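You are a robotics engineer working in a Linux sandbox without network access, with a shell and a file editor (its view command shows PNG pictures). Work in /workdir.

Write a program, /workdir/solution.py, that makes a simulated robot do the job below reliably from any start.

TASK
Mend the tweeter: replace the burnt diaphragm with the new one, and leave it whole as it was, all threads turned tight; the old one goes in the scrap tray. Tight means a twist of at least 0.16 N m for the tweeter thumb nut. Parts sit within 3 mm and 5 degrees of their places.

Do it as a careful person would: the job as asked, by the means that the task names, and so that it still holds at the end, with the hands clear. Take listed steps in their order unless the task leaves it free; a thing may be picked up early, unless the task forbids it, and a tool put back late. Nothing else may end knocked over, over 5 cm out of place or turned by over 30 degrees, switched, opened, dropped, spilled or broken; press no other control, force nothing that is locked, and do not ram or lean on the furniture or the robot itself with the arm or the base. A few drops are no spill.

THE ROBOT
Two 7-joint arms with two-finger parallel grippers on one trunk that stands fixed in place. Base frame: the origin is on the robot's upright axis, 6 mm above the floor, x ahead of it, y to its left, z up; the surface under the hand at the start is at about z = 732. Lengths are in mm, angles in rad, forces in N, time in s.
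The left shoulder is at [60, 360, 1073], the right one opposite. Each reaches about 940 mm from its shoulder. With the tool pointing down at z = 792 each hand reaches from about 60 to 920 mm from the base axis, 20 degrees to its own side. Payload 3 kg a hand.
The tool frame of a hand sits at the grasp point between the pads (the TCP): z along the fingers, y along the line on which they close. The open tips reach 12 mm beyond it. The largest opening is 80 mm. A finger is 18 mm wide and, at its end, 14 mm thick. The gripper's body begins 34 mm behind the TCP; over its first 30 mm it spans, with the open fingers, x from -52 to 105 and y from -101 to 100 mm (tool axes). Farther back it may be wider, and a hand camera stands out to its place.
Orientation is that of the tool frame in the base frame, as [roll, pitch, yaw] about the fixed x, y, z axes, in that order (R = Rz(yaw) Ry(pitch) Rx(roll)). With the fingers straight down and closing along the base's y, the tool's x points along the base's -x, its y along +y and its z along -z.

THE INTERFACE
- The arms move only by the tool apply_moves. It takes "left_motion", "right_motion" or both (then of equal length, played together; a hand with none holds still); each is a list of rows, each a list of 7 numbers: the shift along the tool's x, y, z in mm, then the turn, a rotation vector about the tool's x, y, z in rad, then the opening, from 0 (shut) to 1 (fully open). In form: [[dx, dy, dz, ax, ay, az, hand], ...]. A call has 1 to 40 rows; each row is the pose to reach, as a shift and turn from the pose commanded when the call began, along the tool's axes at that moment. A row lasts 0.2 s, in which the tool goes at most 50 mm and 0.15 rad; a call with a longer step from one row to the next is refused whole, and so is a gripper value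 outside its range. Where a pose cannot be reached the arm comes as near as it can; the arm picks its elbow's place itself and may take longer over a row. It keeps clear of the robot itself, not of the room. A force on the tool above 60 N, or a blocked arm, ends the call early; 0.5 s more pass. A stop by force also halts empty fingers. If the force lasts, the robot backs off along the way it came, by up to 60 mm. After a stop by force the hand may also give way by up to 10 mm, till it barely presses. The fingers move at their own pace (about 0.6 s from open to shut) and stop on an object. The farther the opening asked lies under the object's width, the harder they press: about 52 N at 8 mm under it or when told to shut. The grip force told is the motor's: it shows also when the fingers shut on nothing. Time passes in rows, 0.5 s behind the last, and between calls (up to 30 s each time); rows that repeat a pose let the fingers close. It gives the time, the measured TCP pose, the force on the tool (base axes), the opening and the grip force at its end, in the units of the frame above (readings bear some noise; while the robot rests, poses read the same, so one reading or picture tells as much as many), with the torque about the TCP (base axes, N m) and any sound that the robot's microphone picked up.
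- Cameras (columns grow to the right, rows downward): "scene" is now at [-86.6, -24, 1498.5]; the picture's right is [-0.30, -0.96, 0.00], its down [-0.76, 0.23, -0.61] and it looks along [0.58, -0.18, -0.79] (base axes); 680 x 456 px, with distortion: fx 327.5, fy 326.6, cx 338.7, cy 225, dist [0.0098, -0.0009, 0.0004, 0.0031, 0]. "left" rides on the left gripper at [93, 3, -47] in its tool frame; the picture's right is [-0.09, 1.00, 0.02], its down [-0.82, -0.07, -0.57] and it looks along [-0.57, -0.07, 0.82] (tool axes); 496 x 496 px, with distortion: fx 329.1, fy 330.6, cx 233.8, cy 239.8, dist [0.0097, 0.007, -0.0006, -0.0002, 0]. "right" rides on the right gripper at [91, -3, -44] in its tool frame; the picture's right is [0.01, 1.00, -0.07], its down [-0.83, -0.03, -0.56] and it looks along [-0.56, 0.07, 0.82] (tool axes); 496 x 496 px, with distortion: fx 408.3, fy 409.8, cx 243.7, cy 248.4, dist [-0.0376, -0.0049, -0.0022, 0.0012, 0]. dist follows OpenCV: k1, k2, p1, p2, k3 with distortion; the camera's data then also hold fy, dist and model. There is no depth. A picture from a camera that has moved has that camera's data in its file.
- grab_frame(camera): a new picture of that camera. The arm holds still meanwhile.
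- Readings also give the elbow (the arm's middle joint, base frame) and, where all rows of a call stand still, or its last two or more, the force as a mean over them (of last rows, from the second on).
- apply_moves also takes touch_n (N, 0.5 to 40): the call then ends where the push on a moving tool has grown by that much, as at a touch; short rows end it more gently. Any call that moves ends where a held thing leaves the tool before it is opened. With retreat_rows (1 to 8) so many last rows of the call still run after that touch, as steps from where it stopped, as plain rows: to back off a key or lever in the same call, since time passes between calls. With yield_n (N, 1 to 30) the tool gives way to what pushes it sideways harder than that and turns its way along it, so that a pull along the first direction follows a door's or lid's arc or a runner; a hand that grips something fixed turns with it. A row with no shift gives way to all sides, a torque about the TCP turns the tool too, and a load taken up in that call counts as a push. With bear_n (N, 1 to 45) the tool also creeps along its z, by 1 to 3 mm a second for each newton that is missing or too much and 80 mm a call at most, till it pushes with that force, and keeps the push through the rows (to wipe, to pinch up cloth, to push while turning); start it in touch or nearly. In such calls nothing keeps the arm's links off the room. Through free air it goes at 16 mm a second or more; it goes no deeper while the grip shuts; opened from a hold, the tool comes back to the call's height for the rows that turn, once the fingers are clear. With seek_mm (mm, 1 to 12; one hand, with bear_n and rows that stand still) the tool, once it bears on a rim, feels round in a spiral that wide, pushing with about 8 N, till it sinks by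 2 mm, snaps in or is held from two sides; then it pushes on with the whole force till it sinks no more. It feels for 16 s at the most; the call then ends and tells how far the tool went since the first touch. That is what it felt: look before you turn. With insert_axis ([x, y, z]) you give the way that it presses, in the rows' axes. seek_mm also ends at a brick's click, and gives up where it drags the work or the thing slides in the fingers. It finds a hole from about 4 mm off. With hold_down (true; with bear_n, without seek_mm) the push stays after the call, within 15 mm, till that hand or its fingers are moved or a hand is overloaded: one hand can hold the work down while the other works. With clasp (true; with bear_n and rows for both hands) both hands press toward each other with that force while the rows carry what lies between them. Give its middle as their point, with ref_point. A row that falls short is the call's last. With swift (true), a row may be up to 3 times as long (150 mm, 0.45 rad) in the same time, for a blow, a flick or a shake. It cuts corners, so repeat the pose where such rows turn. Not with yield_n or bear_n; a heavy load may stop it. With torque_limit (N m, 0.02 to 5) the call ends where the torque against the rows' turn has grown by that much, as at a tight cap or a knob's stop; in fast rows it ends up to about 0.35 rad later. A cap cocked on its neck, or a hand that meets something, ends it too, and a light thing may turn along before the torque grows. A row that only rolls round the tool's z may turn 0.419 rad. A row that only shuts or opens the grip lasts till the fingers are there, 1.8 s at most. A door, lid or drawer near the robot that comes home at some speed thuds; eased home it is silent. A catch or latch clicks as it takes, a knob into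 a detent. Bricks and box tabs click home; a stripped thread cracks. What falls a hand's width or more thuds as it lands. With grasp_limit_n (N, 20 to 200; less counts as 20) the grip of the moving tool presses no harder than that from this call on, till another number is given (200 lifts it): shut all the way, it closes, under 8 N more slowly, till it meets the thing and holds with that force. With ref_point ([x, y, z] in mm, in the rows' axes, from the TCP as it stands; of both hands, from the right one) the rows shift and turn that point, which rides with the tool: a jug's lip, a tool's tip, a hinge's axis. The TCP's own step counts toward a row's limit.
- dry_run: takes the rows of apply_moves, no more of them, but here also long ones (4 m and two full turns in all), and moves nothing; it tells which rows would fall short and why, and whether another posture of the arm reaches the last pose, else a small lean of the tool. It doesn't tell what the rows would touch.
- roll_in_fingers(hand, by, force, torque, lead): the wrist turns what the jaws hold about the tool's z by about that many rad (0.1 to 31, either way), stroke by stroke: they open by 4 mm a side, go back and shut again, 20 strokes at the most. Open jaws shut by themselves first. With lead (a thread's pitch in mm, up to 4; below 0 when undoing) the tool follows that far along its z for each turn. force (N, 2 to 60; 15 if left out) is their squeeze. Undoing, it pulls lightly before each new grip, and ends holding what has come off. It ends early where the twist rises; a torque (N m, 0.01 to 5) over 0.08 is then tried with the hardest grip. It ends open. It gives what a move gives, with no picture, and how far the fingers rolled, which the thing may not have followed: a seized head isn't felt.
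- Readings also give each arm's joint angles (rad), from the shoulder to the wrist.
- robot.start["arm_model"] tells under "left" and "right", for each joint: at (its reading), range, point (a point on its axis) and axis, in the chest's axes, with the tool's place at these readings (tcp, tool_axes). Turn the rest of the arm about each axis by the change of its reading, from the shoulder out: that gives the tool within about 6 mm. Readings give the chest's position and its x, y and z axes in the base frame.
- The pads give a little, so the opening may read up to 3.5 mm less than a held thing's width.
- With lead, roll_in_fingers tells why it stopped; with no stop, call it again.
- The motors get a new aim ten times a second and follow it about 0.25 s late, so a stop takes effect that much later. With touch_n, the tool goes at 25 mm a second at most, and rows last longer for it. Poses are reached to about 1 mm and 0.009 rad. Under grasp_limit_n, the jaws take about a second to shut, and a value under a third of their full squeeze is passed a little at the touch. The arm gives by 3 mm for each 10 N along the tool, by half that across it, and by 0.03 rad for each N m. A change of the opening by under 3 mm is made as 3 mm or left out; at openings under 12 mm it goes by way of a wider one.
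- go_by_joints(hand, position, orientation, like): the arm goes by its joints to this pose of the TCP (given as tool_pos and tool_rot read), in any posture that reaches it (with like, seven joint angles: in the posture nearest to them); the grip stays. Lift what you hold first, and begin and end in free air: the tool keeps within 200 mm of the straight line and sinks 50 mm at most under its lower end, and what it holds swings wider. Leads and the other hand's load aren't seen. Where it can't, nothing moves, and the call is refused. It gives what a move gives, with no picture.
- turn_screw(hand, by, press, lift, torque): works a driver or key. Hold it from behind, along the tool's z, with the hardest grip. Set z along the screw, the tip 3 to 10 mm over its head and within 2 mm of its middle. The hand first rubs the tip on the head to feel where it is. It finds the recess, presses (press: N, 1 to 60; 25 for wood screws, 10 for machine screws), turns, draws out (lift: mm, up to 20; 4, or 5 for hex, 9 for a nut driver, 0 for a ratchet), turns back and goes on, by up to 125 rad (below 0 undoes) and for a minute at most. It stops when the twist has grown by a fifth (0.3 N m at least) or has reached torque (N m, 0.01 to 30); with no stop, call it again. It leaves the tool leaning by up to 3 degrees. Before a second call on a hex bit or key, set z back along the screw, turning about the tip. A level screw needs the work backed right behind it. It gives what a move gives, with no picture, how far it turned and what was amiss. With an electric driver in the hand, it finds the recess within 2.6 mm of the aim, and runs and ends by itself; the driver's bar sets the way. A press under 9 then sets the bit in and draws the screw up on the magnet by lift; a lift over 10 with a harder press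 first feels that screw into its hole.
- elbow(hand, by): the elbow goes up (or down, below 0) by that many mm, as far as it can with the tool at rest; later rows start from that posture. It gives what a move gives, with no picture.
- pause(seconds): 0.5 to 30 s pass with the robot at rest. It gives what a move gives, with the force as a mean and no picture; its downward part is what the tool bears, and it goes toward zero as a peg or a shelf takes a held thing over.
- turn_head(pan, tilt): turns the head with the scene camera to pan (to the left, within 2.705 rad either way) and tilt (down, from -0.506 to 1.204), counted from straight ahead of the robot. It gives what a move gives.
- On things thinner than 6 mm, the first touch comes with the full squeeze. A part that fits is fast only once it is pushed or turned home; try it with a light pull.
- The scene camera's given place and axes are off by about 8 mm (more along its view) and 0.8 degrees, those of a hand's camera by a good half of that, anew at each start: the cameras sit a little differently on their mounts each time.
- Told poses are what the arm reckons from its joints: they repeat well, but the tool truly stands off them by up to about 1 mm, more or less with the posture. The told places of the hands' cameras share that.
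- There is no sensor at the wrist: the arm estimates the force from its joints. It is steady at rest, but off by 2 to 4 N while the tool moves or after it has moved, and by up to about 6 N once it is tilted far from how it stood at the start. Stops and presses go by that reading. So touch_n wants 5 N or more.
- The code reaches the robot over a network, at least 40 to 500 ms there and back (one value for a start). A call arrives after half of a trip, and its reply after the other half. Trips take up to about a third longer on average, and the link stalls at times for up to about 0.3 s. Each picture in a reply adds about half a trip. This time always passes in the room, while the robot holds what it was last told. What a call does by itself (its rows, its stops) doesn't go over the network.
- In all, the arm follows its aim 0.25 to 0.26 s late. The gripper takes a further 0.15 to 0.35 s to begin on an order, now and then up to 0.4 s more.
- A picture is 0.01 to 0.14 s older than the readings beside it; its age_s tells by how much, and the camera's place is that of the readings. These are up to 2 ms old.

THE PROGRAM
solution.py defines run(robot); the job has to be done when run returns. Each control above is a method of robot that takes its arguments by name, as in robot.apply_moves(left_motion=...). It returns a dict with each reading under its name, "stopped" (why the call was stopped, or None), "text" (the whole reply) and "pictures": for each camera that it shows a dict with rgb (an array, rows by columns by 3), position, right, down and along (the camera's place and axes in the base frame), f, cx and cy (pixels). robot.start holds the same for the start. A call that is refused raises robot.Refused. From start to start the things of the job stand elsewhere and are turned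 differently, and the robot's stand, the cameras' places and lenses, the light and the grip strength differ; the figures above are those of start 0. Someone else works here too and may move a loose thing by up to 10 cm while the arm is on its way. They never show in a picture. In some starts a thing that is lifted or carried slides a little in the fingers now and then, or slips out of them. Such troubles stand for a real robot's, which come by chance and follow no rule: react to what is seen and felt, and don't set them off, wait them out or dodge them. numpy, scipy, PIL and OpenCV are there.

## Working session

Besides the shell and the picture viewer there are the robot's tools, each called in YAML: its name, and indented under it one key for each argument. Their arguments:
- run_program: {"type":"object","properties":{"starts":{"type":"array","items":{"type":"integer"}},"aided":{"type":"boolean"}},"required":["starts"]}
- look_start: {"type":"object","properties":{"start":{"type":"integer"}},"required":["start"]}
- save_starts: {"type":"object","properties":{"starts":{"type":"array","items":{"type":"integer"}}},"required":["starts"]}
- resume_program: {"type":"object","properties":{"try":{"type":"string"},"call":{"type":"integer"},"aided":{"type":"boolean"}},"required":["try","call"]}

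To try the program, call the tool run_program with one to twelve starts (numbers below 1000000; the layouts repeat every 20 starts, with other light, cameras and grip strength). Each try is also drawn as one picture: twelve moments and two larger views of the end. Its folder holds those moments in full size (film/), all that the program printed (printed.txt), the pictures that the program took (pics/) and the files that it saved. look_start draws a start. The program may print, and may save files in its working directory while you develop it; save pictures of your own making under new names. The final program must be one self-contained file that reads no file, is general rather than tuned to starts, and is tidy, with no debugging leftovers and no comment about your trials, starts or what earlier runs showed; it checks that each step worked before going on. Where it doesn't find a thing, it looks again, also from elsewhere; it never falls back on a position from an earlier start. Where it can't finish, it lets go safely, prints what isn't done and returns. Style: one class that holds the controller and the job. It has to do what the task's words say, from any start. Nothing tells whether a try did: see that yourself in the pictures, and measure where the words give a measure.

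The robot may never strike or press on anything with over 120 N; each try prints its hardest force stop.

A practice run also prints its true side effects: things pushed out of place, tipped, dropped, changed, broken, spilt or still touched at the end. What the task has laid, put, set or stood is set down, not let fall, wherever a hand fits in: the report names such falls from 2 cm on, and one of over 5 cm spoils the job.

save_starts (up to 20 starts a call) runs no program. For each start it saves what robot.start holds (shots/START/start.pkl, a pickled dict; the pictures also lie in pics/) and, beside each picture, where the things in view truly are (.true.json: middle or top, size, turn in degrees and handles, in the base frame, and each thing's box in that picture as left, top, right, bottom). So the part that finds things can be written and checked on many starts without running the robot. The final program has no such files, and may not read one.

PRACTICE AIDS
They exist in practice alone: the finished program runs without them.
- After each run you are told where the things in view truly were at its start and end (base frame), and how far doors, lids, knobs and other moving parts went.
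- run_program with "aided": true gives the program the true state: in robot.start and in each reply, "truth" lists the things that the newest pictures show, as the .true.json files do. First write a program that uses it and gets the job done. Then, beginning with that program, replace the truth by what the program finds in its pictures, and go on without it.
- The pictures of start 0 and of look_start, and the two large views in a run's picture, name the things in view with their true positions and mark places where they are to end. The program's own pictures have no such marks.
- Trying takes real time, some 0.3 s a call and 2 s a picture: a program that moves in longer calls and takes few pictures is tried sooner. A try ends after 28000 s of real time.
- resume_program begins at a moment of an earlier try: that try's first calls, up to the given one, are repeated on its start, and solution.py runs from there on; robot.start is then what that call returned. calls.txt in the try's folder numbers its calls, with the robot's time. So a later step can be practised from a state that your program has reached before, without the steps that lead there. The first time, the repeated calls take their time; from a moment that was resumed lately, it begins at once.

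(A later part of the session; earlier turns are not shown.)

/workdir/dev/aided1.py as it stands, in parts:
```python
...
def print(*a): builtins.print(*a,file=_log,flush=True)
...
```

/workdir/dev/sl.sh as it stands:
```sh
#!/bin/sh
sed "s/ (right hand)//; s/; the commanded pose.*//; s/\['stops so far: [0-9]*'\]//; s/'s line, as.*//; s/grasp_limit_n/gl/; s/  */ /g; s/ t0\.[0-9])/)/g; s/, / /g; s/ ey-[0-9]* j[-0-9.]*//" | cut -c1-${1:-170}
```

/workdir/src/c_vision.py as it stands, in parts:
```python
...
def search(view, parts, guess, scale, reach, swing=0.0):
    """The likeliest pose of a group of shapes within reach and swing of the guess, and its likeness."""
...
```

```bash
cd /workdir && for s in 61 63 64 65 66 68; do echo "--$s $(grep calib runs/011_start$s/log.txt | cut -c25-140)"; grep "RISE\|^== [us][nc][sr][ce]\|twist_f\|feel_d" runs/011_start$s/log.txt | sed 's/.*-> \(-*0.0[0-2].\) RISE//; s/.*-> \(.*\) RISE/ T\1/; s/.*twist_firmly.*-> /tw/; s/ real.*//; s/.*feel_down.*-> /fd/' | awk '{k=substr($0,1,4)} k!=p{printf "%s ",$0} {p=k}' | cut -c1-1100; echo; done; grep -A75 "== screw_on" runs/011_start63/log.txt | grep -v " pic\|> tw" | sed -n 22,70p | dev/sl.sh | sed 's/cov\[[^]]*\]//; s/new\[[^]]*\]//'
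```

```text
--61  ('(575.4 2.1 772.6 y-21.3 t0.0)', '1.0205 739.5', '[-2.75  3.42 -5.7  -2.16  3.73 -8.08 -0.42]')
== unscrew [first nut]  0.12 tw[-0.010 0.003]   0.80  1.51  2.22  2.90  3.58  4.27  5.00  5.60  8.88 fd-2.371  == unscrew [second nut]  0.74 tw[0.000 -0.003]   1.09  1.78  2.44  3.17  3.85  4.56  5.26  5.98  5.85  9.15 fd-0.223  fd-1.186  fd-0.640  fd0.070  == screw_on [first nut] 

--63  ('(383.9 -123.8 774.9 y74.0 t0.0)', '1.0182 741.9', '[ 0.63 -4.15 -2.97  3.62 -1.15  8.9  -0.24]')
== unscrew [first nut]  1.78 tw[0.010 0.000]   1.99  2.69  3.34  4.00  4.86  5.43  6.16  6.20  9.84 fd-0.630  == unscrew [second nut]  0.48 tw[0.020 0.002]   1.11  1.82  2.48  3.31  4.02  4.85  5.55  6.14  6.20  9.74 fd-1.482  fd-0.521  fd-2.373  fd0.022  == screw_on [first nut] fd6.589   5.79  5.07  4.50  3.75  3.08  2.39  1.59  0.87  0.79  0.93  0.67  0.77 tw[0.160 -0.006]   0.77  0.92  0.78  0.82 tw[-0.010 -0.003]   0.79  T-0.030 1.02  0.73 tw[0.240 0.024]   0.80  T-0.161 0.91 tw[0.210 0.031]   0.93  T-0.072 0.86 tw[0.230 0.042]   1.00  T-0.059 0.86  0.84 tw[-0.000 0.021]   0.99  0.76 == screw_on [first nut]  T-0.295 0.92 == screw_on [first nut] 

--64  ('(594.8 -81.6 785.1 y17.0 t0.0)', '1.1737 747.1', '[ 1.51  3.54  1.27  0.34 -1.5   1.74 -0.11]')
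== unscrew [first nut]  1.97 tw[0.020 0.002]   2.58  3.46  4.21  5.04  5.86  9.20 fd-1.107  == unscrew [second nut]  1.07 tw[0.000 -0.004]   1.85  2.66  3.53  4.41  5.24  5.98  9.21 fd-2.920  fd-0.573  fd-1.331  

--65  ('(566.4 -133.8 777.8 y58.5 t0.0)', '1.0285 744.5', '[-0.41 -1.51  1.75 -0.3  -4.4   1.43  0.39]')
== unscrew [first nut]  0.67 tw[0.010 0.001]   1.49  2.32  3.08  3.80  4.45  5.29  5.88  6.69  7.34  7.55  11.01 fd0.343  == unscrew [second nut]  0.28 tw[0.080 0.000]   0.98  1.58  2.32  3.18  3.91  4.51  5.37  6.02  6.73  6.69  9.26 fd-1.500  fd-0.793  

--66  ('(600.0 11.7 779.8 y-25.9 t0.0)', '1.1710 741.8', '[-3.36 -1.33 -0.59 -6.37  0.76 -3.09  0.26]')
== unscrew [first nut]  1.11 tw[0.020 0.002]   1.95  2.74  3.51  4.34  5.15  5.99  9.49 fd-0.548  == unscrew [second nut]  1.37 tw[-0.040 0.001]   1.89  2.71  3.49  4.34  5.14  5.96  6.60  6.43  9.71 fd-0.341  fd-1.000  fd0.233  == screw_on [first nut] fd6.722   5.14  4.34  3.52  2.65  1.89  1.15  0.89  0.70  0.59  0.64  0.45 tw[0.020 0.011]   0.37  0.26  0.32  0.28  0.15 tw[-0.000 0.010]   0.05  0.17 tw[0.390 0.013]  == screw_on [second nut] fd6.965   5.55  4.72  3.99  3.17  2.32  1.56  0.76  0.83  0.71  0.62  0.47 tw[0.400 0.007]  

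--68  ('(653.6 17.5 779.8 y-72.0 t0.0)', '1.1164 743.6', '[ 0.95 -1.9   4.8   3.21 -3.69 -2.8   0.13]')
== unscrew [first nut]  0.37 tw[0.040 -0.001]   1.21  1.93  2.66  3.54  4.27  5.03  5.88  5.98  9.71 fd-0.214  == unscrew [second nut]  1.12 tw[0.010 0.007]   1.50  2.35  3.08  3.95  4.75  5.55  6.06  6.17  9.54 fd0.126  fd-0.167  fd0.647  == screw_on [first nut] fd7.425   5.45  4.60  3.77  2.98  2.17  1.44  0.99  0.64  0.54  0.46  0.39  0.55 tw[-0.010 0.001]   0.41  0.31  0.28  0.31  0.49 tw[0.160 0.003]   0.35  0.29  0.32  0.52 tw[0.230 0.001]   0.39  0.27  0.30  0.54 tw[0.190 0.001]   0.44  0.31  0.24  0.37  0.54 tw[0.160 0.001]   0.37  0.22  0.32  0.55 tw[-0.010 0.001]   0.37  0.27  0.32  0.50 tw[0.150 0.001]   0.42  0.30  0.27  0.36  0.52 tw[0.060 0.000]   0.37  0.29  0.31  0.42  0.54 tw[0.210 -0.000]   0.38  0.28  0.38  0.51 tw[0.180 0.002]   0.48  0.30  0.23  0.31  0.48 tw[0.050 0.000]   0.43  0.29  0.30  0.51 tw[0.080 -0.000]  == screw_on [first nut]  0.45  0.30  0.24  0.45 tw[0.040 -0.002]   0.42  0.31  0.27  0.31  0.48 tw[-0.020 0.001]   0.36  0.27  0.40  0.51 tw[0.050 -0.000]   0.38  0.27  0.37  0.49 tw[0.090 -0.000]   0.38  0.28  0.34  0.51 tw[0.050 -0.002]   0.40  0.29  

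 TRUE nut[394 -84 797 y-113 t0] [637 -189 741 y79 t0]
 #217 t470 20 {'touch_n': 8} (393.8 -84.5 816.0 y115.4) F [2.8 0.4 0.0] Mz 0.11 g 19.4 32.2 stopped in row 11 TOUCH's li ["stopped in row 11: the force on the tool change
 TRUE mag[383 -125 741 y-104 t0] nut[393 -84 786 y-112 t0] [637 -189 741 y79 t0]
 > feel_down [] -> 6.589 
 #218 t472 2 (393.9 -84.6 816.0 y115.4) F [1.4 -0.8 -0.3] Mz 0.12 g 28.3 0.1 
 #219 t473 1 (393.7 -84.4 815.9 y115.4) F [1.6 -0.5 -0.3] Mz 0.03 g 28.3 0.0 
 #220 t483 28 {'gl': 20} (393.5 -84.6 815.0 y29.2) F [-1.9 1.2 0.9] Mz 0.02 g 19.8 18.9 
 TRUE mag[383 -125 741 y-105 t0] nut[394 -84 785 y-28 t0] [637 -189 741 y79 t0]
 > watch_nut [first nut] -> -0.004 RISE 5.79
 #222 t494 31 {'gl': 20} (393.8 -84.6 814.7 y29.0) F [0.5 0.7 0.5] Mz -0.03 g 19.8 18.5 
 TRUE  nut[394 -85 785 y56 t0] [637 -189 741 y79 t0]
 > watch_nut [first nut] -> -0.002 RISE 5.07
 #224 t505 31 {'gl': 20} (393.5 -84.8 813.8 y29.1) F [0.7 0.0 0.0] Mz 0.05 g 19.7 18.1 
 TRUE nut[394 -85 784 y141 t0] [637 -189 741 y79 t0]
 > watch_nut [first nut] -> 0.003 RISE 4.50
 #226 t516 31 {'gl': 20} (393.3 -84.9 813.7 y29.2) F [-1.3 2.1 1.0] Mz -0.2 g 19.4 19.3 
 TRUE nut[393 -85 783 y-135 t0] [637 -189 741 y79 t0]
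 > watch_nut [first nut] -> 0.001 RISE 3.75
 #228 t527 31 {'gl': 20} (393.7 -84.8 812.4 y29.2) F [0.4 -1.0 -0.2] Mz -0.05 g 19.5 18.4 
 TRUE  nut[394 -85 782 y-50 t0] [637 -189 741 y79 t0]
 > watch_nut [first nut] -> -0.006 RISE 3.08
 #230 t539 31 {'gl': 20} (393.5 -84.8 812.2 y29.2) F [-0.5 2.4 1.0] Mz -0.17 g 19.7 18.2 
 TRUE nut[394 -85 782 y34 t0] [637 -189 741 y79 t0]
 TRUE nut[394 -85 782 y35 t0] [637 -189 741 y79 t0]
 > watch_nut [first nut] -> 0.004 RISE 2.39
 #232 t551 31 {'gl': 20} (393.8 -84.4 811.0 y29.0) F [0.3 0.9 0.5] Mz 0.06 g 19.8 18.7 
 TRUE  nut[394 -84 781 y119 t0] [637 -189 741 y79 t0]
 > watch_nut [first nut] -> -0.001 RISE 1.59
 #234 t562 31 {'gl': 20} (393.2 -84.4 810.5 y29.0) F [-1.5 2.3 -0.7] Mz -0.19 g 19.8 18.4 
 TRUE nut[394 -84 780 y-156 t0] [637 -189 741 y79 t0]
 > watch_nut [first nut] -> -0.003 RISE 0.87
 #236 t566 7 {'gl': 20} (394.2 -85.1 809.8 y121.2) F [0.8 1.2 -0.3] Mz -0.03 g 19.7 18.4 
--
== screw_on [first nut] real 931
 #325 t687 5 (394.0 -84.5 900.1 y16.7) F [-0.6 2.0 0.2] Mz -0.12 g 9.9 0.2 
 #326 t690 10 (384.1 -93.7 899.3 y89.1) F [-1.3 0.7 -0.9] Mz -0.13 g 28.0 0.0 
 #328 t692 3 (377.5 -90.9 839.8 y92.4) F [0.7 -0.2 -1.0] Mz 0.25 g 28.0 0.0 
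 #330 t695 6 {'touch_n': 8} (377.4 -91.8 810.2 y92.3) F [1.7 0.3 0.7] Mz 0.12 g 28.0 0.1 
 #331 t698 8 {'gl': 20} (378.6 -93.5 810.3 y0.5) F [3.9 -4.7 2.1] Mz 0.06 g 19.7 18.2 
 TRUE mag[339 -115 740 y-150 t1]   nut[375 -94 781 y101 t1] [637 -189 741 y79 t0]
 TRUE mag[339 -114 739 y-150 t1] nut[374 -93 781 y101 t1] [637 -189 741 y79 t0]
 > watch_nut [first nut] -> -0.295 RISE 0.92
 #333 t704 11 {'gl': 20} (378.8 -94.2 811.0 y-16.1) F [4.3 -7.1 5.4] Mz 0.05 g 19.5 17.5 
 TRUE mag[334 -106 736 y-160 t4]   nut[371 -92 782 y90 t4] [637 -189 741 y79 t0]
 > watch_nut [first nut] -> -0.188 RISE 1.27
 #335 t713 21 {'gl': 20} (377.9 -91.9 808.8 y-27.1) F [2.8 0.1 1.6] Mz 0.09 g 0.0 24.8 
 TRUE mag[321 -103 730 y176 t12]   nut[356 -105 785 y58 t12] [637 -189 741 y79 t0]
!! SETBACK the fingers lost the first nut
 #337 t715 2 (377.3 -92.4 808.8 y-26.6) F [1.4 0.0 0.2] Mz 0.05 g 9.9 0.0 
```

```bash
cd /workdir && cat > dev/tt.py <<'E'
import sys,re
# compact tightening table: python tt.py log first last
f,a,b=sys.argv[1],int(sys.argv[2]),int(sys.argv[3]); rows=[]; mag=nut=None
for l in open(f):
    m=re.match(r'\s+#(\d+) t(\d+) (\d+) (\{.*?\})? ?\((\S+) (\S+) (\S+) y(\S+) t\S+ F \[(.*?)\] Mz (\S+) g (\S+) (\S+)',l)
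    if m: rows.append([m,mag,nut,'S' if 'stopped' in l else ''])
    if 'TRUE' in l:
        m=re.search(r'mag\[(\S+) (\S+) \S+ y(\S+)',l)
        if m: mag=list(map(int,m.groups()))
        m=re.search(r'nut((\[[^]]*\] ?)+)',l)
        if m: nut=[list(map(int,x)) for x in re.findall(r'\[(\S+) (\S+) \S+ y(\S+)',m.group(1))]
        if rows: rows[-1][1:3]=mag,nut
for m,mag,nut,s in rows:
    g=m.groups()
    if a<=int(g[0])<=b:
        n=min(nut,key=lambda n:abs(n[0]-float(g[4]))+abs(n[1]-float(g[5])))
        print(g[0],'r'+g[2],'y%.0f'%float(g[7]),'F',*['%.0f'%float(x) for x in g[8].split(',')],'M',g[9],'g',g[10],'%.0f'%float(g[11]),'| mag',mag[2],'nut',(mag[2]-n[2]+180)%360-180,'off %.0f %.0f'%(n[0]-float(g[4]),n[1]-float(g[5])),s)
E
python dev/tt.py runs/011_start63/log.txt 234 321; echo; grep -n "screw_on" -A1 runs/011_start68/log.txt | head -3; grep -m1 -B2 "twist_firmly \[first nut -1" runs/011_start68/log.txt | dev/sl.sh
```

```text
234 r31 y29 F -2 2 -1 M -0.19 g 19.8 18 | mag -105 nut 51 off 1 0 
236 r7 y121 F 1 1 -0 M -0.03 g 19.7 18 | mag -105 nut 51 off -1 1 
237 r1 y103 F -0 -0 -0 M -0.12 g 19.7 18 | mag -105 nut 70 off 0 1 
239 r1 y84 F 0 1 -0 M -0.08 g 19.7 19 | mag -105 nut 89 off 0 1 
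241 r1 y66 F -1 1 -1 M 0.22 g 19.8 19 | mag -106 nut 102 off -0 1 
243 r1 y48 F 0 1 0 M 0.11 g 19.5 18 | mag -106 nut 102 off 0 1 
245 r1 y30 F 4 2 1 M -0.09 g 20.0 19 | mag -106 nut 106 off 1 -0 
247 r7 y120 F 1 1 0 M -0.08 g 19.5 32 | mag -106 nut 106 off 0 -1 
248 r2 y120 F -2 -4 19 M -0.13 g 19.5 32 | mag -106 nut 106 off 0 -1 
249 r5 y107 F -2 -2 14 M 0.12 g 19.4 32 | mag -106 nut 106 off 0 -1 
250 r1 y107 F 3 4 -1 M 0.13 g 19.4 32 | mag -106 nut 106 off 0 -0 
252 r2 y106 F 1 1 -1 M -0.04 g 27.4 0 | mag -106 nut 106 off 0 -0 
253 r4 y120 F -0 -1 1 M -0.03 g 19.8 19 | mag -106 nut 106 off 0 -0 
254 r1 y102 F 0 -4 -0 M 0.11 g 19.5 18 | mag -106 nut 106 off -0 0 
256 r1 y83 F -0 2 -1 M -0.19 g 19.8 19 | mag -106 nut 107 off -0 -0 
258 r1 y65 F 4 2 0 M 0.13 g 19.8 18 | mag -107 nut 106 off -1 0 
260 r1 y46 F 6 -2 -1 M -0.07 g 19.7 19 | mag -107 nut 107 off -0 0 
262 r1 y28 F 3 -0 -1 M -0.03 g 20.0 19 | mag -107 nut 107 off 0 0 
264 r7 y118 F 2 1 -0 M -0.11 g 19.5 32 | mag -107 nut 107 off 0 -0 
265 r2 y118 F -4 -5 20 M -0.08 g 19.5 32 | mag -107 nut 107 off 0 -0 
266 r5 y106 F -2 -2 11 M 0.03 g 19.4 32 | mag -107 nut 107 off 0 -0 
267 r1 y106 F 0 1 -7 M -0.03 g 19.4 32 | mag -107 nut 107 off 0 -1 
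269 r2 y106 F -1 0 -0 M 0.04 g 27.4 0 | mag -107 nut 107 off 1 0 
270 r4 y119 F 2 -1 0 M 0.02 g 19.8 19 | mag -107 nut 107 off 1 -0 
271 r1 y101 F 1 -1 -0 M 0.07 g 19.4 18 | mag -107 nut 107 off 0 0 
273 r1 y83 F 2 2 -1 M 0.1 g 19.8 19 | mag -109 nut 107 off -1 -3 
275 r1 y64 F 5 -1 0 M -0.05 g 19.5 18 | mag -112 nut 107 off -1 -2 
277 r6 y114 F -2 -1 -0 M 0.13 g 19.5 32 | mag -112 nut 108 off 0 -3 
278 r2 y114 F -5 -4 19 M 0.14 g 19.5 32 | mag -112 nut 108 off 0 -3 
279 r5 y102 F -4 -2 14 M 0.22 g 19.4 32 | mag -113 nut 107 off 0 -3 
280 r1 y102 F 2 3 -1 M 0.19 g 19.4 32 | mag -113 nut 107 off 0 -3 
282 r2 y101 F 0 1 -1 M -0.02 g 27.4 0 | mag -112 nut 108 off 0 -3 
283 r4 y113 F 0 -0 -1 M 0.06 g 19.8 19 | mag -113 nut 107 off 1 -2 
284 r1 y95 F 3 2 0 M -0.21 g 19.5 17 | mag -113 nut 107 off 0 -2 
286 r1 y77 F 2 2 -1 M 0.12 g 19.8 19 | mag -123 nut 108 off -1 -3 
288 r5 y103 F -2 0 0 M 0.11 g 19.5 32 | mag -124 nut 107 off 0 -3 
289 r2 y103 F -6 -4 20 M 0.17 g 19.5 32 | mag -124 nut 107 off 0 -3 
290 r5 y90 F -2 -0 14 M 0.12 g 19.5 32 | mag -124 nut 108 off -0 -4 
291 r1 y90 F 2 3 -1 M 0.04 g 19.4 32 | mag -124 nut 108 off -1 -4 
293 r2 y90 F 0 2 -0 M -0.09 g 27.4 0 | mag -124 nut 108 off 1 -3 
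294 r4 y101 F 0 0 -1 M -0.18 g 19.8 18 | mag -124 nut 108 off 1 -3 
295 r1 y83 F 6 1 1 M 0.1 g 19.5 18 | mag -124 nut 108 off -1 -4 
297 r1 y65 F 5 -1 -0 M 0.1 g 19.8 19 | mag -129 nut 108 off -2 -5 
299 r5 y97 F -2 0 -1 M 0.0 g 19.5 32 | mag -131 nut 108 off 1 -5 
300 r2 y97 F -8 -3 18 M -0.04 g 19.5 32 | mag -131 nut 108 off 1 -5 
301 r5 y84 F -3 -1 15 M 0.13 g 19.5 32 | mag -131 nut 108 off -0 -5 
302 r1 y84 F 2 3 1 M -0.01 g 19.5 32 | mag -131 nut 108 off -0 -6 
304 r2 y84 F 0 -1 -1 M -0.1 g 26.6 0 | mag -131 nut 108 off 0 -5 
305 r4 y95 F 0 1 -1 M -0.01 g 19.8 18 | mag -131 nut 108 off 0 -5 
306 r1 y76 F -0 -0 2 M -0.11 g 19.5 18 | mag -131 nut 108 off -1 -6 
308 r1 y58 F 4 -2 -0 M -0.01 g 19.8 18 | mag -134 nut 109 off -4 -6 
310 r5 y91 F -1 -1 -0 M -0.07 g 19.5 32 | mag -136 nut 108 off -0 -7 
311 r2 y91 F -6 -3 19 M -0.17 g 19.5 32 | mag -136 nut 108 off -0 -8 
312 r5 y78 F -2 -2 12 M -0.01 g 19.4 32 | mag -136 nut 108 off -2 -8 
313 r1 y78 F 2 3 -1 M -0.04 g 19.4 32 | mag -136 nut 108 off -2 -8 
315 r2 y78 F 1 -1 -1 M -0.01 g 27.4 0 | mag -136 nut 108 off -1 -7 
316 r4 y90 F -1 -0 -1 M -0.03 g 19.8 19 | mag -136 nut 108 off -1 -7 
317 r1 y72 F 3 2 -1 M 0.02 g 19.5 17 | mag -136 nut 109 off -3 -8 
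319 r1 y53 F 5 0 0 M -0.16 g 18.9 16 | mag -137 nut 109 off -7 -9 
321 r1 y35 F 2 -0 -1 M -0.07 g 16.2 18 | mag -137 nut 108 off -12 -8 

380:== screw_on [first nut] real 518
381-== put_on [first nut] real 518
--
 > watch_nut [first nut] -> -0.001 RISE 0.55
 #232 t540 2 (667.6 -26.3 817.6 y141.4) F [-1.1 -0.6 -0.3] Mz 0.17 g 29.3 0.0 
 > twist_firmly [first nut -1 6] -> [-0.010 0.001] 
```

```bash
cd /workdir && cat src/a_head.py src/b_shapes.py && cat src/c_vision.py
```

```text
"""Mend a horn tweeter: undo its two thumb nuts, lift off the throat cover, swap the burnt
diaphragm for the new one, and put everything together again with the nuts tight.

The head camera finds the work mat.  The right hand does the work; its camera is calibrated on
the tweeter and then measures every part before it is taken, in the fingers, and once it is put.
Lengths are in mm and angles in rad; a pose is a 4 x 4 matrix.
"""
from types import SimpleNamespace

import cv2
import numpy as np
from numpy.linalg import inv, norm
from scipy import ndimage
from scipy.optimize import least_squares
from scipy.spatial.transform import Rotation

# ---------------------------------------------------------------------------- the parts
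# Their sizes are in hundredths of the magnet's width; the scale is measured.
PLATE = 32.4        # the magnet's top plate over the bench
STUD_OUT = 41.0     # a stud from the magnet's axis
STUD_TOP = 18.0     # a stud's tip over the plate
EAR = 5.1           # thickness of the cover's ears


def drum(radius, low, high, edges, bore=0.0, x=0.0, painted=True):
    """An upright cylinder.  Its clear edges: t(op), b(ottom), s(ides), h(ole in the top)."""
    return SimpleNamespace(radius=radius, low=low, high=high, edges=edges, bore=bore, x=x, painted=painted)


SHAPES = {
    "magnet": [drum(50.0, -PLATE, 0.0, "t", painted=False), drum(28.0, 0.0, 2.2, "tbh", 25.2, painted=False),
               *(drum(2.7, 0.0, STUD_TOP, "st", x=x, painted=False) for x in (STUD_OUT, -STUD_OUT))],
    "cover": [drum(35.6, 0.0, 4.8, "tb", painted=False), drum(31.2, 4.8, 19.7, "ts"),
              *(drum(8.6, 0.0, EAR, "tbh", 3.2, x) for x in (STUD_OUT, -STUD_OUT)), drum(16.2, 19.7, 41.8, "th", 11.3)],
    "nut": [drum(6.4, 0.0, 17.5, "bs"), drum(9.8, 17.5, 27.3, "tbsh", 2.85)],
    "diaphragm": [drum(24.7, 0.0, 10.6, "tbsh", 17.3)],
}

# A part is held by its topmost drum: the grasp point over that drum's top (mm), the squeeze (N),
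# and how far over its seat the part first meets the tweeter.
GRASPS = {"cover": SimpleNamespace(over=-7.0, force=45, entry=STUD_TOP),
          "nut": SimpleNamespace(over=1.0, force=40, entry=STUD_TOP - EAR),
          "diaphragm": SimpleNamespace(over=4.5, force=25, entry=2.2)}
TRAY_FLOOR, TRAY_RIM, TRAY_HALF = 4.0, 22.0, 58.0       # the scrap tray, roughly, in mm
NUTS = {"first nut": STUD_OUT, "second nut": -STUD_OUT}


def kind_of(name):
    return name.split()[-1]

# ---------------------------------------------------------------------------- poses
def pose(x=0.0, y=0.0, z=0.0, yaw=0.0, pitch=0.0, roll=0.0):
    out = np.eye(4)
    out[:3, :3] = Rotation.from_euler("xyz", [roll, pitch, yaw]).as_matrix()
    out[:3, 3] = x, y, z
    return out


def carried(by, points):
    """The points of a frame, seen from outside of it."""
    return np.asarray(points, float) @ by[:3, :3].T + by[:3, 3]


def heading(of):
    return np.arctan2(of[1, 0], of[0, 0])


def tilt(of):
    return np.arccos(np.clip(of[2, 2], -1, 1))


def apart(one, other):
    """The level distance between two poses."""
    return norm(one[:2, 3] - other[:2, 3])


def wrapped(angle, period=2 * np.pi):
    return (angle + period / 2) % period - period / 2


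def spokes(count, first=0.0):
    angles = first + np.arange(count) * 2 * np.pi / count
    return np.stack([np.cos(angles), np.sin(angles), 0 * angles], axis=1)


# ---------------------------------------------------------------------------- pictures
def ramp(values, low, high):
    return np.clip((values - low) / (high - low), 0, 1)


def make_view(picture):
    """A picture with its camera, its maps of colour and its maps of edges."""
    u, _, vt = np.linalg.svd(np.array([picture["right"], picture["down"], picture["along"]], float).T)
    camera = pose(*picture["position"])
    camera[:3, :3] = u @ vt
    rgb = np.asarray(picture["rgb"], np.float32)
    logs = np.log(cv2.GaussianBlur(rgb, (0, 0), 0.8) + 6)
    red, blue = logs[..., 0] - logs[..., 1], logs[..., 2] - logs[..., 1]
    yellow = ramp(-blue, 0.35, 0.6) * ramp(red, -0.2, -0.08) * ramp(-red, -0.65, -0.45)
    paints = {"cover": ramp(blue - red, 0.2, 0.4) * ramp(blue, 0.04, 0.16), "nut": yellow, "tray": yellow,
              "diaphragm": ramp(red, 0.25, 0.5) * ramp(blue + red, 0.0, 0.25)}
    tone = cv2.GaussianBlur(16 * np.sqrt(rgb + 4), (0, 0), 0.7)
    dy, dx = np.gradient(tone, axis=(0, 1))
    tensor = np.stack([dx * dx - dy * dy, 2 * dx * dy, dx * dx + dy * dy], axis=-1).sum(axis=2)
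    return SimpleNamespace(
        camera=camera, logs=logs, paints=paints, tone=tone,
        grain=cv2.GaussianBlur(tensor[..., :2] / (tensor[..., 2:] + 25), (0, 0), 1.5),
        focal=np.array([picture["f"], picture.get("fy", picture["f"])]),
        centre=np.array([picture["cx"], picture["cy"]]), dist=np.array(picture.get("dist", np.zeros(5)), float),
        clear=np.pad(np.ones((rgb.shape[0] - 6, rgb.shape[1] - 6), np.float32), 3))


def corrected(view, errors):
    """The view with the errors of its camera's pose (six numbers) and focal length (a share) put right."""
    return SimpleNamespace(**{**vars(view), "camera": view.camera @ pose(*errors[:6]),
                              "focal": view.focal * (1 + errors[6])})


def project(view, points):
    local = (np.asarray(points, float) - view.camera[:3, 3]) @ view.camera[:3, :3]
    depth = np.maximum(local[..., 2], 1.0)
    x, y = local[..., 0] / depth, local[..., 1] / depth
    r2 = np.minimum(x * x + y * y, 2.5)
    k1, k2, p1, p2, k3 = view.dist
    radial = 1 + r2 * (k1 + r2 * (k2 + r2 * k3)) + 2 * np.clip(p1 * y + p2 * x, -0.1, 0.1)
    return np.stack([x * radial + p2 * r2, y * radial + p1 * r2], axis=-1) * view.focal + view.centre


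def sample(image, pixels):
    """The image at these pixels, zero outside of it."""
    flat = np.clip(pixels.reshape(-1, 2), -9, 9999).astype(np.float32)
    table = np.pad(flat, ((0, 1024 - len(flat) % 1024), (0, 0))).reshape(-1, 1024, 2)
    values = cv2.remap(image, table, None, cv2.INTER_LINEAR)
    return values.reshape(-1, *image.shape[2:])[:len(flat)].reshape(*pixels.shape[:-1], *image.shape[2:])


def masked(view, bodies):
    """The view without the pixels that these convex bodies (lists of corners) cover."""
    clear = view.clear.copy()
    for corners in bodies:
        hull = cv2.convexHull(project(view, corners).astype(np.int32))
        cv2.fillConvexPoly(clear, hull, 0)
        cv2.polylines(clear, [hull], True, 0, 7)
    return SimpleNamespace(**{**vars(view), "clear": clear})


def finger_bodies(hand, gap):
    return [carried(hand, [(x, side * (gap / 2 + y), z) for z, *ys in levels for y in ys for x in (-10, 10)])
            for side in (-1, 1) for levels in (((-10, 0, 15), (10, 0, 18)), ((10, 0, 18), (28, 4, 30)))]


def drum_bodies(name, at, scale):
    return [carried(at, np.vstack([spokes(16) * part.radius + [part.x, 0, z] for z in (part.low, part.high)]) * scale)
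            for part in SHAPES[kind_of(name)]]


# ---------------------------------------------------------------------------- fitting shapes
# A scene is a list of (name of a shape, its pose).
def unhidden(points, eye, scene, scale):
    """Which of the points no drum of the scene hides from the eye."""
    seen = np.ones(len(points), bool)
    for name, at in scene:
        back = inv(at)
        start = carried(back, points) / scale
        way = carried(back, eye) / scale - start
        way /= norm(way, axis=1, keepdims=True)
        level = way[:, 0] ** 2 + way[:, 1] ** 2 + 1e-12
        for part in SHAPES[kind_of(name)]:
            off = start[:, :2] - [part.x, 0]
            middle = -(off * way[:, :2]).sum(axis=1) / level
            half = np.sqrt(np.maximum(middle ** 2 - ((off ** 2).sum(axis=1) - part.radius ** 2) / level, 0))
            ends = (np.array([[part.low], [part.high]]) - start[:, 2]) / (way[:, 2] + 1e-12)
            enter = np.maximum(np.maximum(middle - half, ends.min(axis=0)), 0)
            seen &= np.minimum(middle + half, ends.max(axis=0)) - enter < 0.7
    return seen


def outline(view, scene, index, scale):
    """Points on the visible edges of one shape (in its own frame), and the edges' normals in the picture."""
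    name, at = scene[index]
    eye = carried(inv(at), view.camera[:3, 3]) / scale
    points, tangents = [], []
    for part in SHAPES[kind_of(name)]:
        for mark, radius, z in (("t", part.radius, part.high), ("b", part.radius, part.low), ("h", part.bore, part.high)):
            if mark in part.edges:
                rays = spokes(int(10 + 2 * radius), -heading(at))
                points.append(rays * radius + [part.x, 0, z])
                tangents.append(np.cross([0, 0, 1], rays))
        away = np.hypot(eye[0] - part.x, eye[1])
        if "s" in part.edges and away > 1.3 * part.radius:
            heights = np.arange(part.low + 1, part.high - 0.5, 1.3)[:, None] * [0, 0, 1]
            for side in (-1, 1):
                angle = np.arctan2(eye[1], eye[0] - part.x) + side * np.arccos(part.radius / away)
                points.append(heights + [part.x + part.radius * np.cos(angle), part.radius * np.sin(angle), 0])
                tangents.append(0 * heights + [0, 0, 1])
    points, tangents = np.vstack(points), np.vstack(tangents)
    world = carried(at, points * scale)
    along = project(view, carried(at, (points + 0.1 * tangents) * scale)) - project(view, world)
    normals = along[:, ::-1] * [1, -1] / (norm(along, axis=1, keepdims=True) + 1e-9)
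    seen = unhidden(world, view.camera[:3, 3], scene, scale)
    return points[seen], normals[seen]


def nearest_edges(view, pixels, normals, reach):
    """For each pixel the distance along its normal to the likeliest edge, and how sure that edge is."""
    steps = np.arange(-reach - 1, reach + 1.01, 0.5)
    line = pixels[:, None] + steps[:, None] * normals[:, None]
    aside = (normals[:, ::-1] * [1, -1])[:, None]
    tones = sum(sample(view.tone, line + shift * aside) for shift in (-1, 0, 1)) / 3
    slope = norm(tones[:, 2:] - tones[:, :-2], axis=2)
    before, here, after = slope[:, :-2], slope[:, 1:-1], slope[:, 2:]
    merit = np.sqrt(here) * (here >= before) * (here > after) * np.exp(-0.7 * (steps[2:-2] / reach) ** 2)
    best = np.arange(len(pixels)), merit.argmax(axis=1)
    a, b, c = before[best], here[best], after[best]
    distance = steps[2:-2][best[1]] + 0.25 * np.clip((c - a) / np.maximum(2 * b - a - c, 1e-6), -1, 1)
    return distance, ramp(b, 2.5, 9.0) * (merit[best] > 0)


def fit(view, build, spread):
    """Adjust the numbers of build(numbers) -> (scene, scale), from zero on, till the edges lie on the view's.

    spread tells how large each number may be.  Gives the numbers and, for each shape, the share
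    of its edges that was found.
    """
    numbers = np.zeros(len(spread))
    steps = np.diag(spread)[np.flatnonzero(spread)]

    def pixels_at(values):
        scene, scale = build(values)
        return project(view, np.vstack([carried(at, points * scale) for (_, at), (points, _) in zip(scene, lines)]))

    for reach in (7, 4, 3, 2):
        scene, scale = build(numbers)
        lines = [outline(view, scene, index, scale) for index in range(len(scene))]
        normals, pixels = np.vstack([line[1] for line in lines]), pixels_at(numbers)
        distance, sure = nearest_edges(view, pixels, normals, reach)
        goals, shown = pixels + distance[:, None] * normals, sample(view.clear, pixels) > 0.99
        slopes = np.array([((pixels_at(numbers + 1e-3 * step) - pixels) * normals).sum(axis=1) / 1e-3 for step in steps])
        for _ in range(4):
            miss = ((pixels_at(numbers) - goals) * normals).sum(axis=1)
            weighted = slopes * sure * shown / (1 + (miss / (0.3 * reach)) ** 2) / 2
            numbers -= steps.T @ np.linalg.solve(weighted @ slopes.T + np.eye(len(steps)),
                                                 weighted @ miss + steps @ numbers / (steps ** 2).sum(axis=1))
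    found = shown & (sure > 0.05) & (np.abs(miss) < 1.4)
    owner = np.repeat(np.arange(len(lines)), [len(line[0]) for line in lines])
    return numbers, np.bincount(owner, found, len(lines)) / np.maximum(np.bincount(owner, shown, len(lines)), 20)


def skin(view, scene, index, scale):
    """The visible painted points of one shape, in the base frame."""
    name, at = scene[index]
    rings = [np.empty((0, 3))]
    for part in SHAPES[kind_of(name)]:
        if part.painted:
            rays = spokes(int(8 + part.radius), -heading(at))
            rings += [rays * (part.radius - 2.5) + [part.x, 0, part.high],
                      rays * part.radius + [part.x, 0, (part.low + part.high) / 2]]
    world = carried(at, np.vstack(rings) * scale)
    return world[unhidden(world, view.camera[:3, 3], scene, scale)]


def painted_share(view, scene, index, scale, shifts=np.zeros((1, 3))):
    """The share of one shape that shows its own colour, for each shift of the scene."""
    pixels = project(view, skin(view, scene, index, scale) + shifts[:, None])
    if not pixels.size:
        return np.zeros(len(shifts))
    clear = sample(view.clear, pixels)
    return (sample(view.paints[kind_of(scene[index][0])], pixels) * clear).sum(axis=1) / np.maximum(clear.sum(axis=1), 0.4 * clear.shape[1])


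def likeness(view, scene, scale, shifts=np.zeros((1, 3))):
    """How well edges and colours agree with the view, for each shift of the scene."""
    edges, colours = [], []
    for index, (_, at) in enumerate(scene):
        points, normals = outline(view, scene, index, scale)
        pixels = project(view, carried(at, points * scale) + shifts[:, None])
        doubled = np.stack([normals[:, 0] ** 2 - normals[:, 1] ** 2, 2 * normals.prod(axis=1)], axis=1)
        edges.append((sample(view.grain, pixels) * doubled).sum(axis=2) * sample(view.clear, pixels))
        colours.append(painted_share(view, scene, index, scale, shifts))
    return np.hstack(edges).mean(axis=1) + 0.4 * np.mean(colours, axis=0)


def placed(parts, at):
    return [(name, at @ within) for name, within in parts.items()]


def search(view, parts, guess, scale, reach, swing=0.0):
    """The likeliest pose of a group of shapes within reach and swing of the guess, and its likeness."""
    steps = np.arange(-reach, reach + 0.1, 1.5)
    grid = np.stack(np.meshgrid(steps, steps, [0.0]), axis=-1).reshape(-1, 3) @ guess[:3, :3].T
    shifted = pose(*grid[likeness(view, placed(parts, guess), scale, grid).argmax()]) @ guess
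    turns = np.linspace(-swing, swing, 2 * int(swing / 0.04) + 1)
    merits = [likeness(view, placed(parts, shifted @ pose(yaw=turn)), scale)[0] - 0.003 * abs(turn) for turn in turns]
    return shifted @ pose(yaw=turns[np.argmax(merits)]), max(merits)
```

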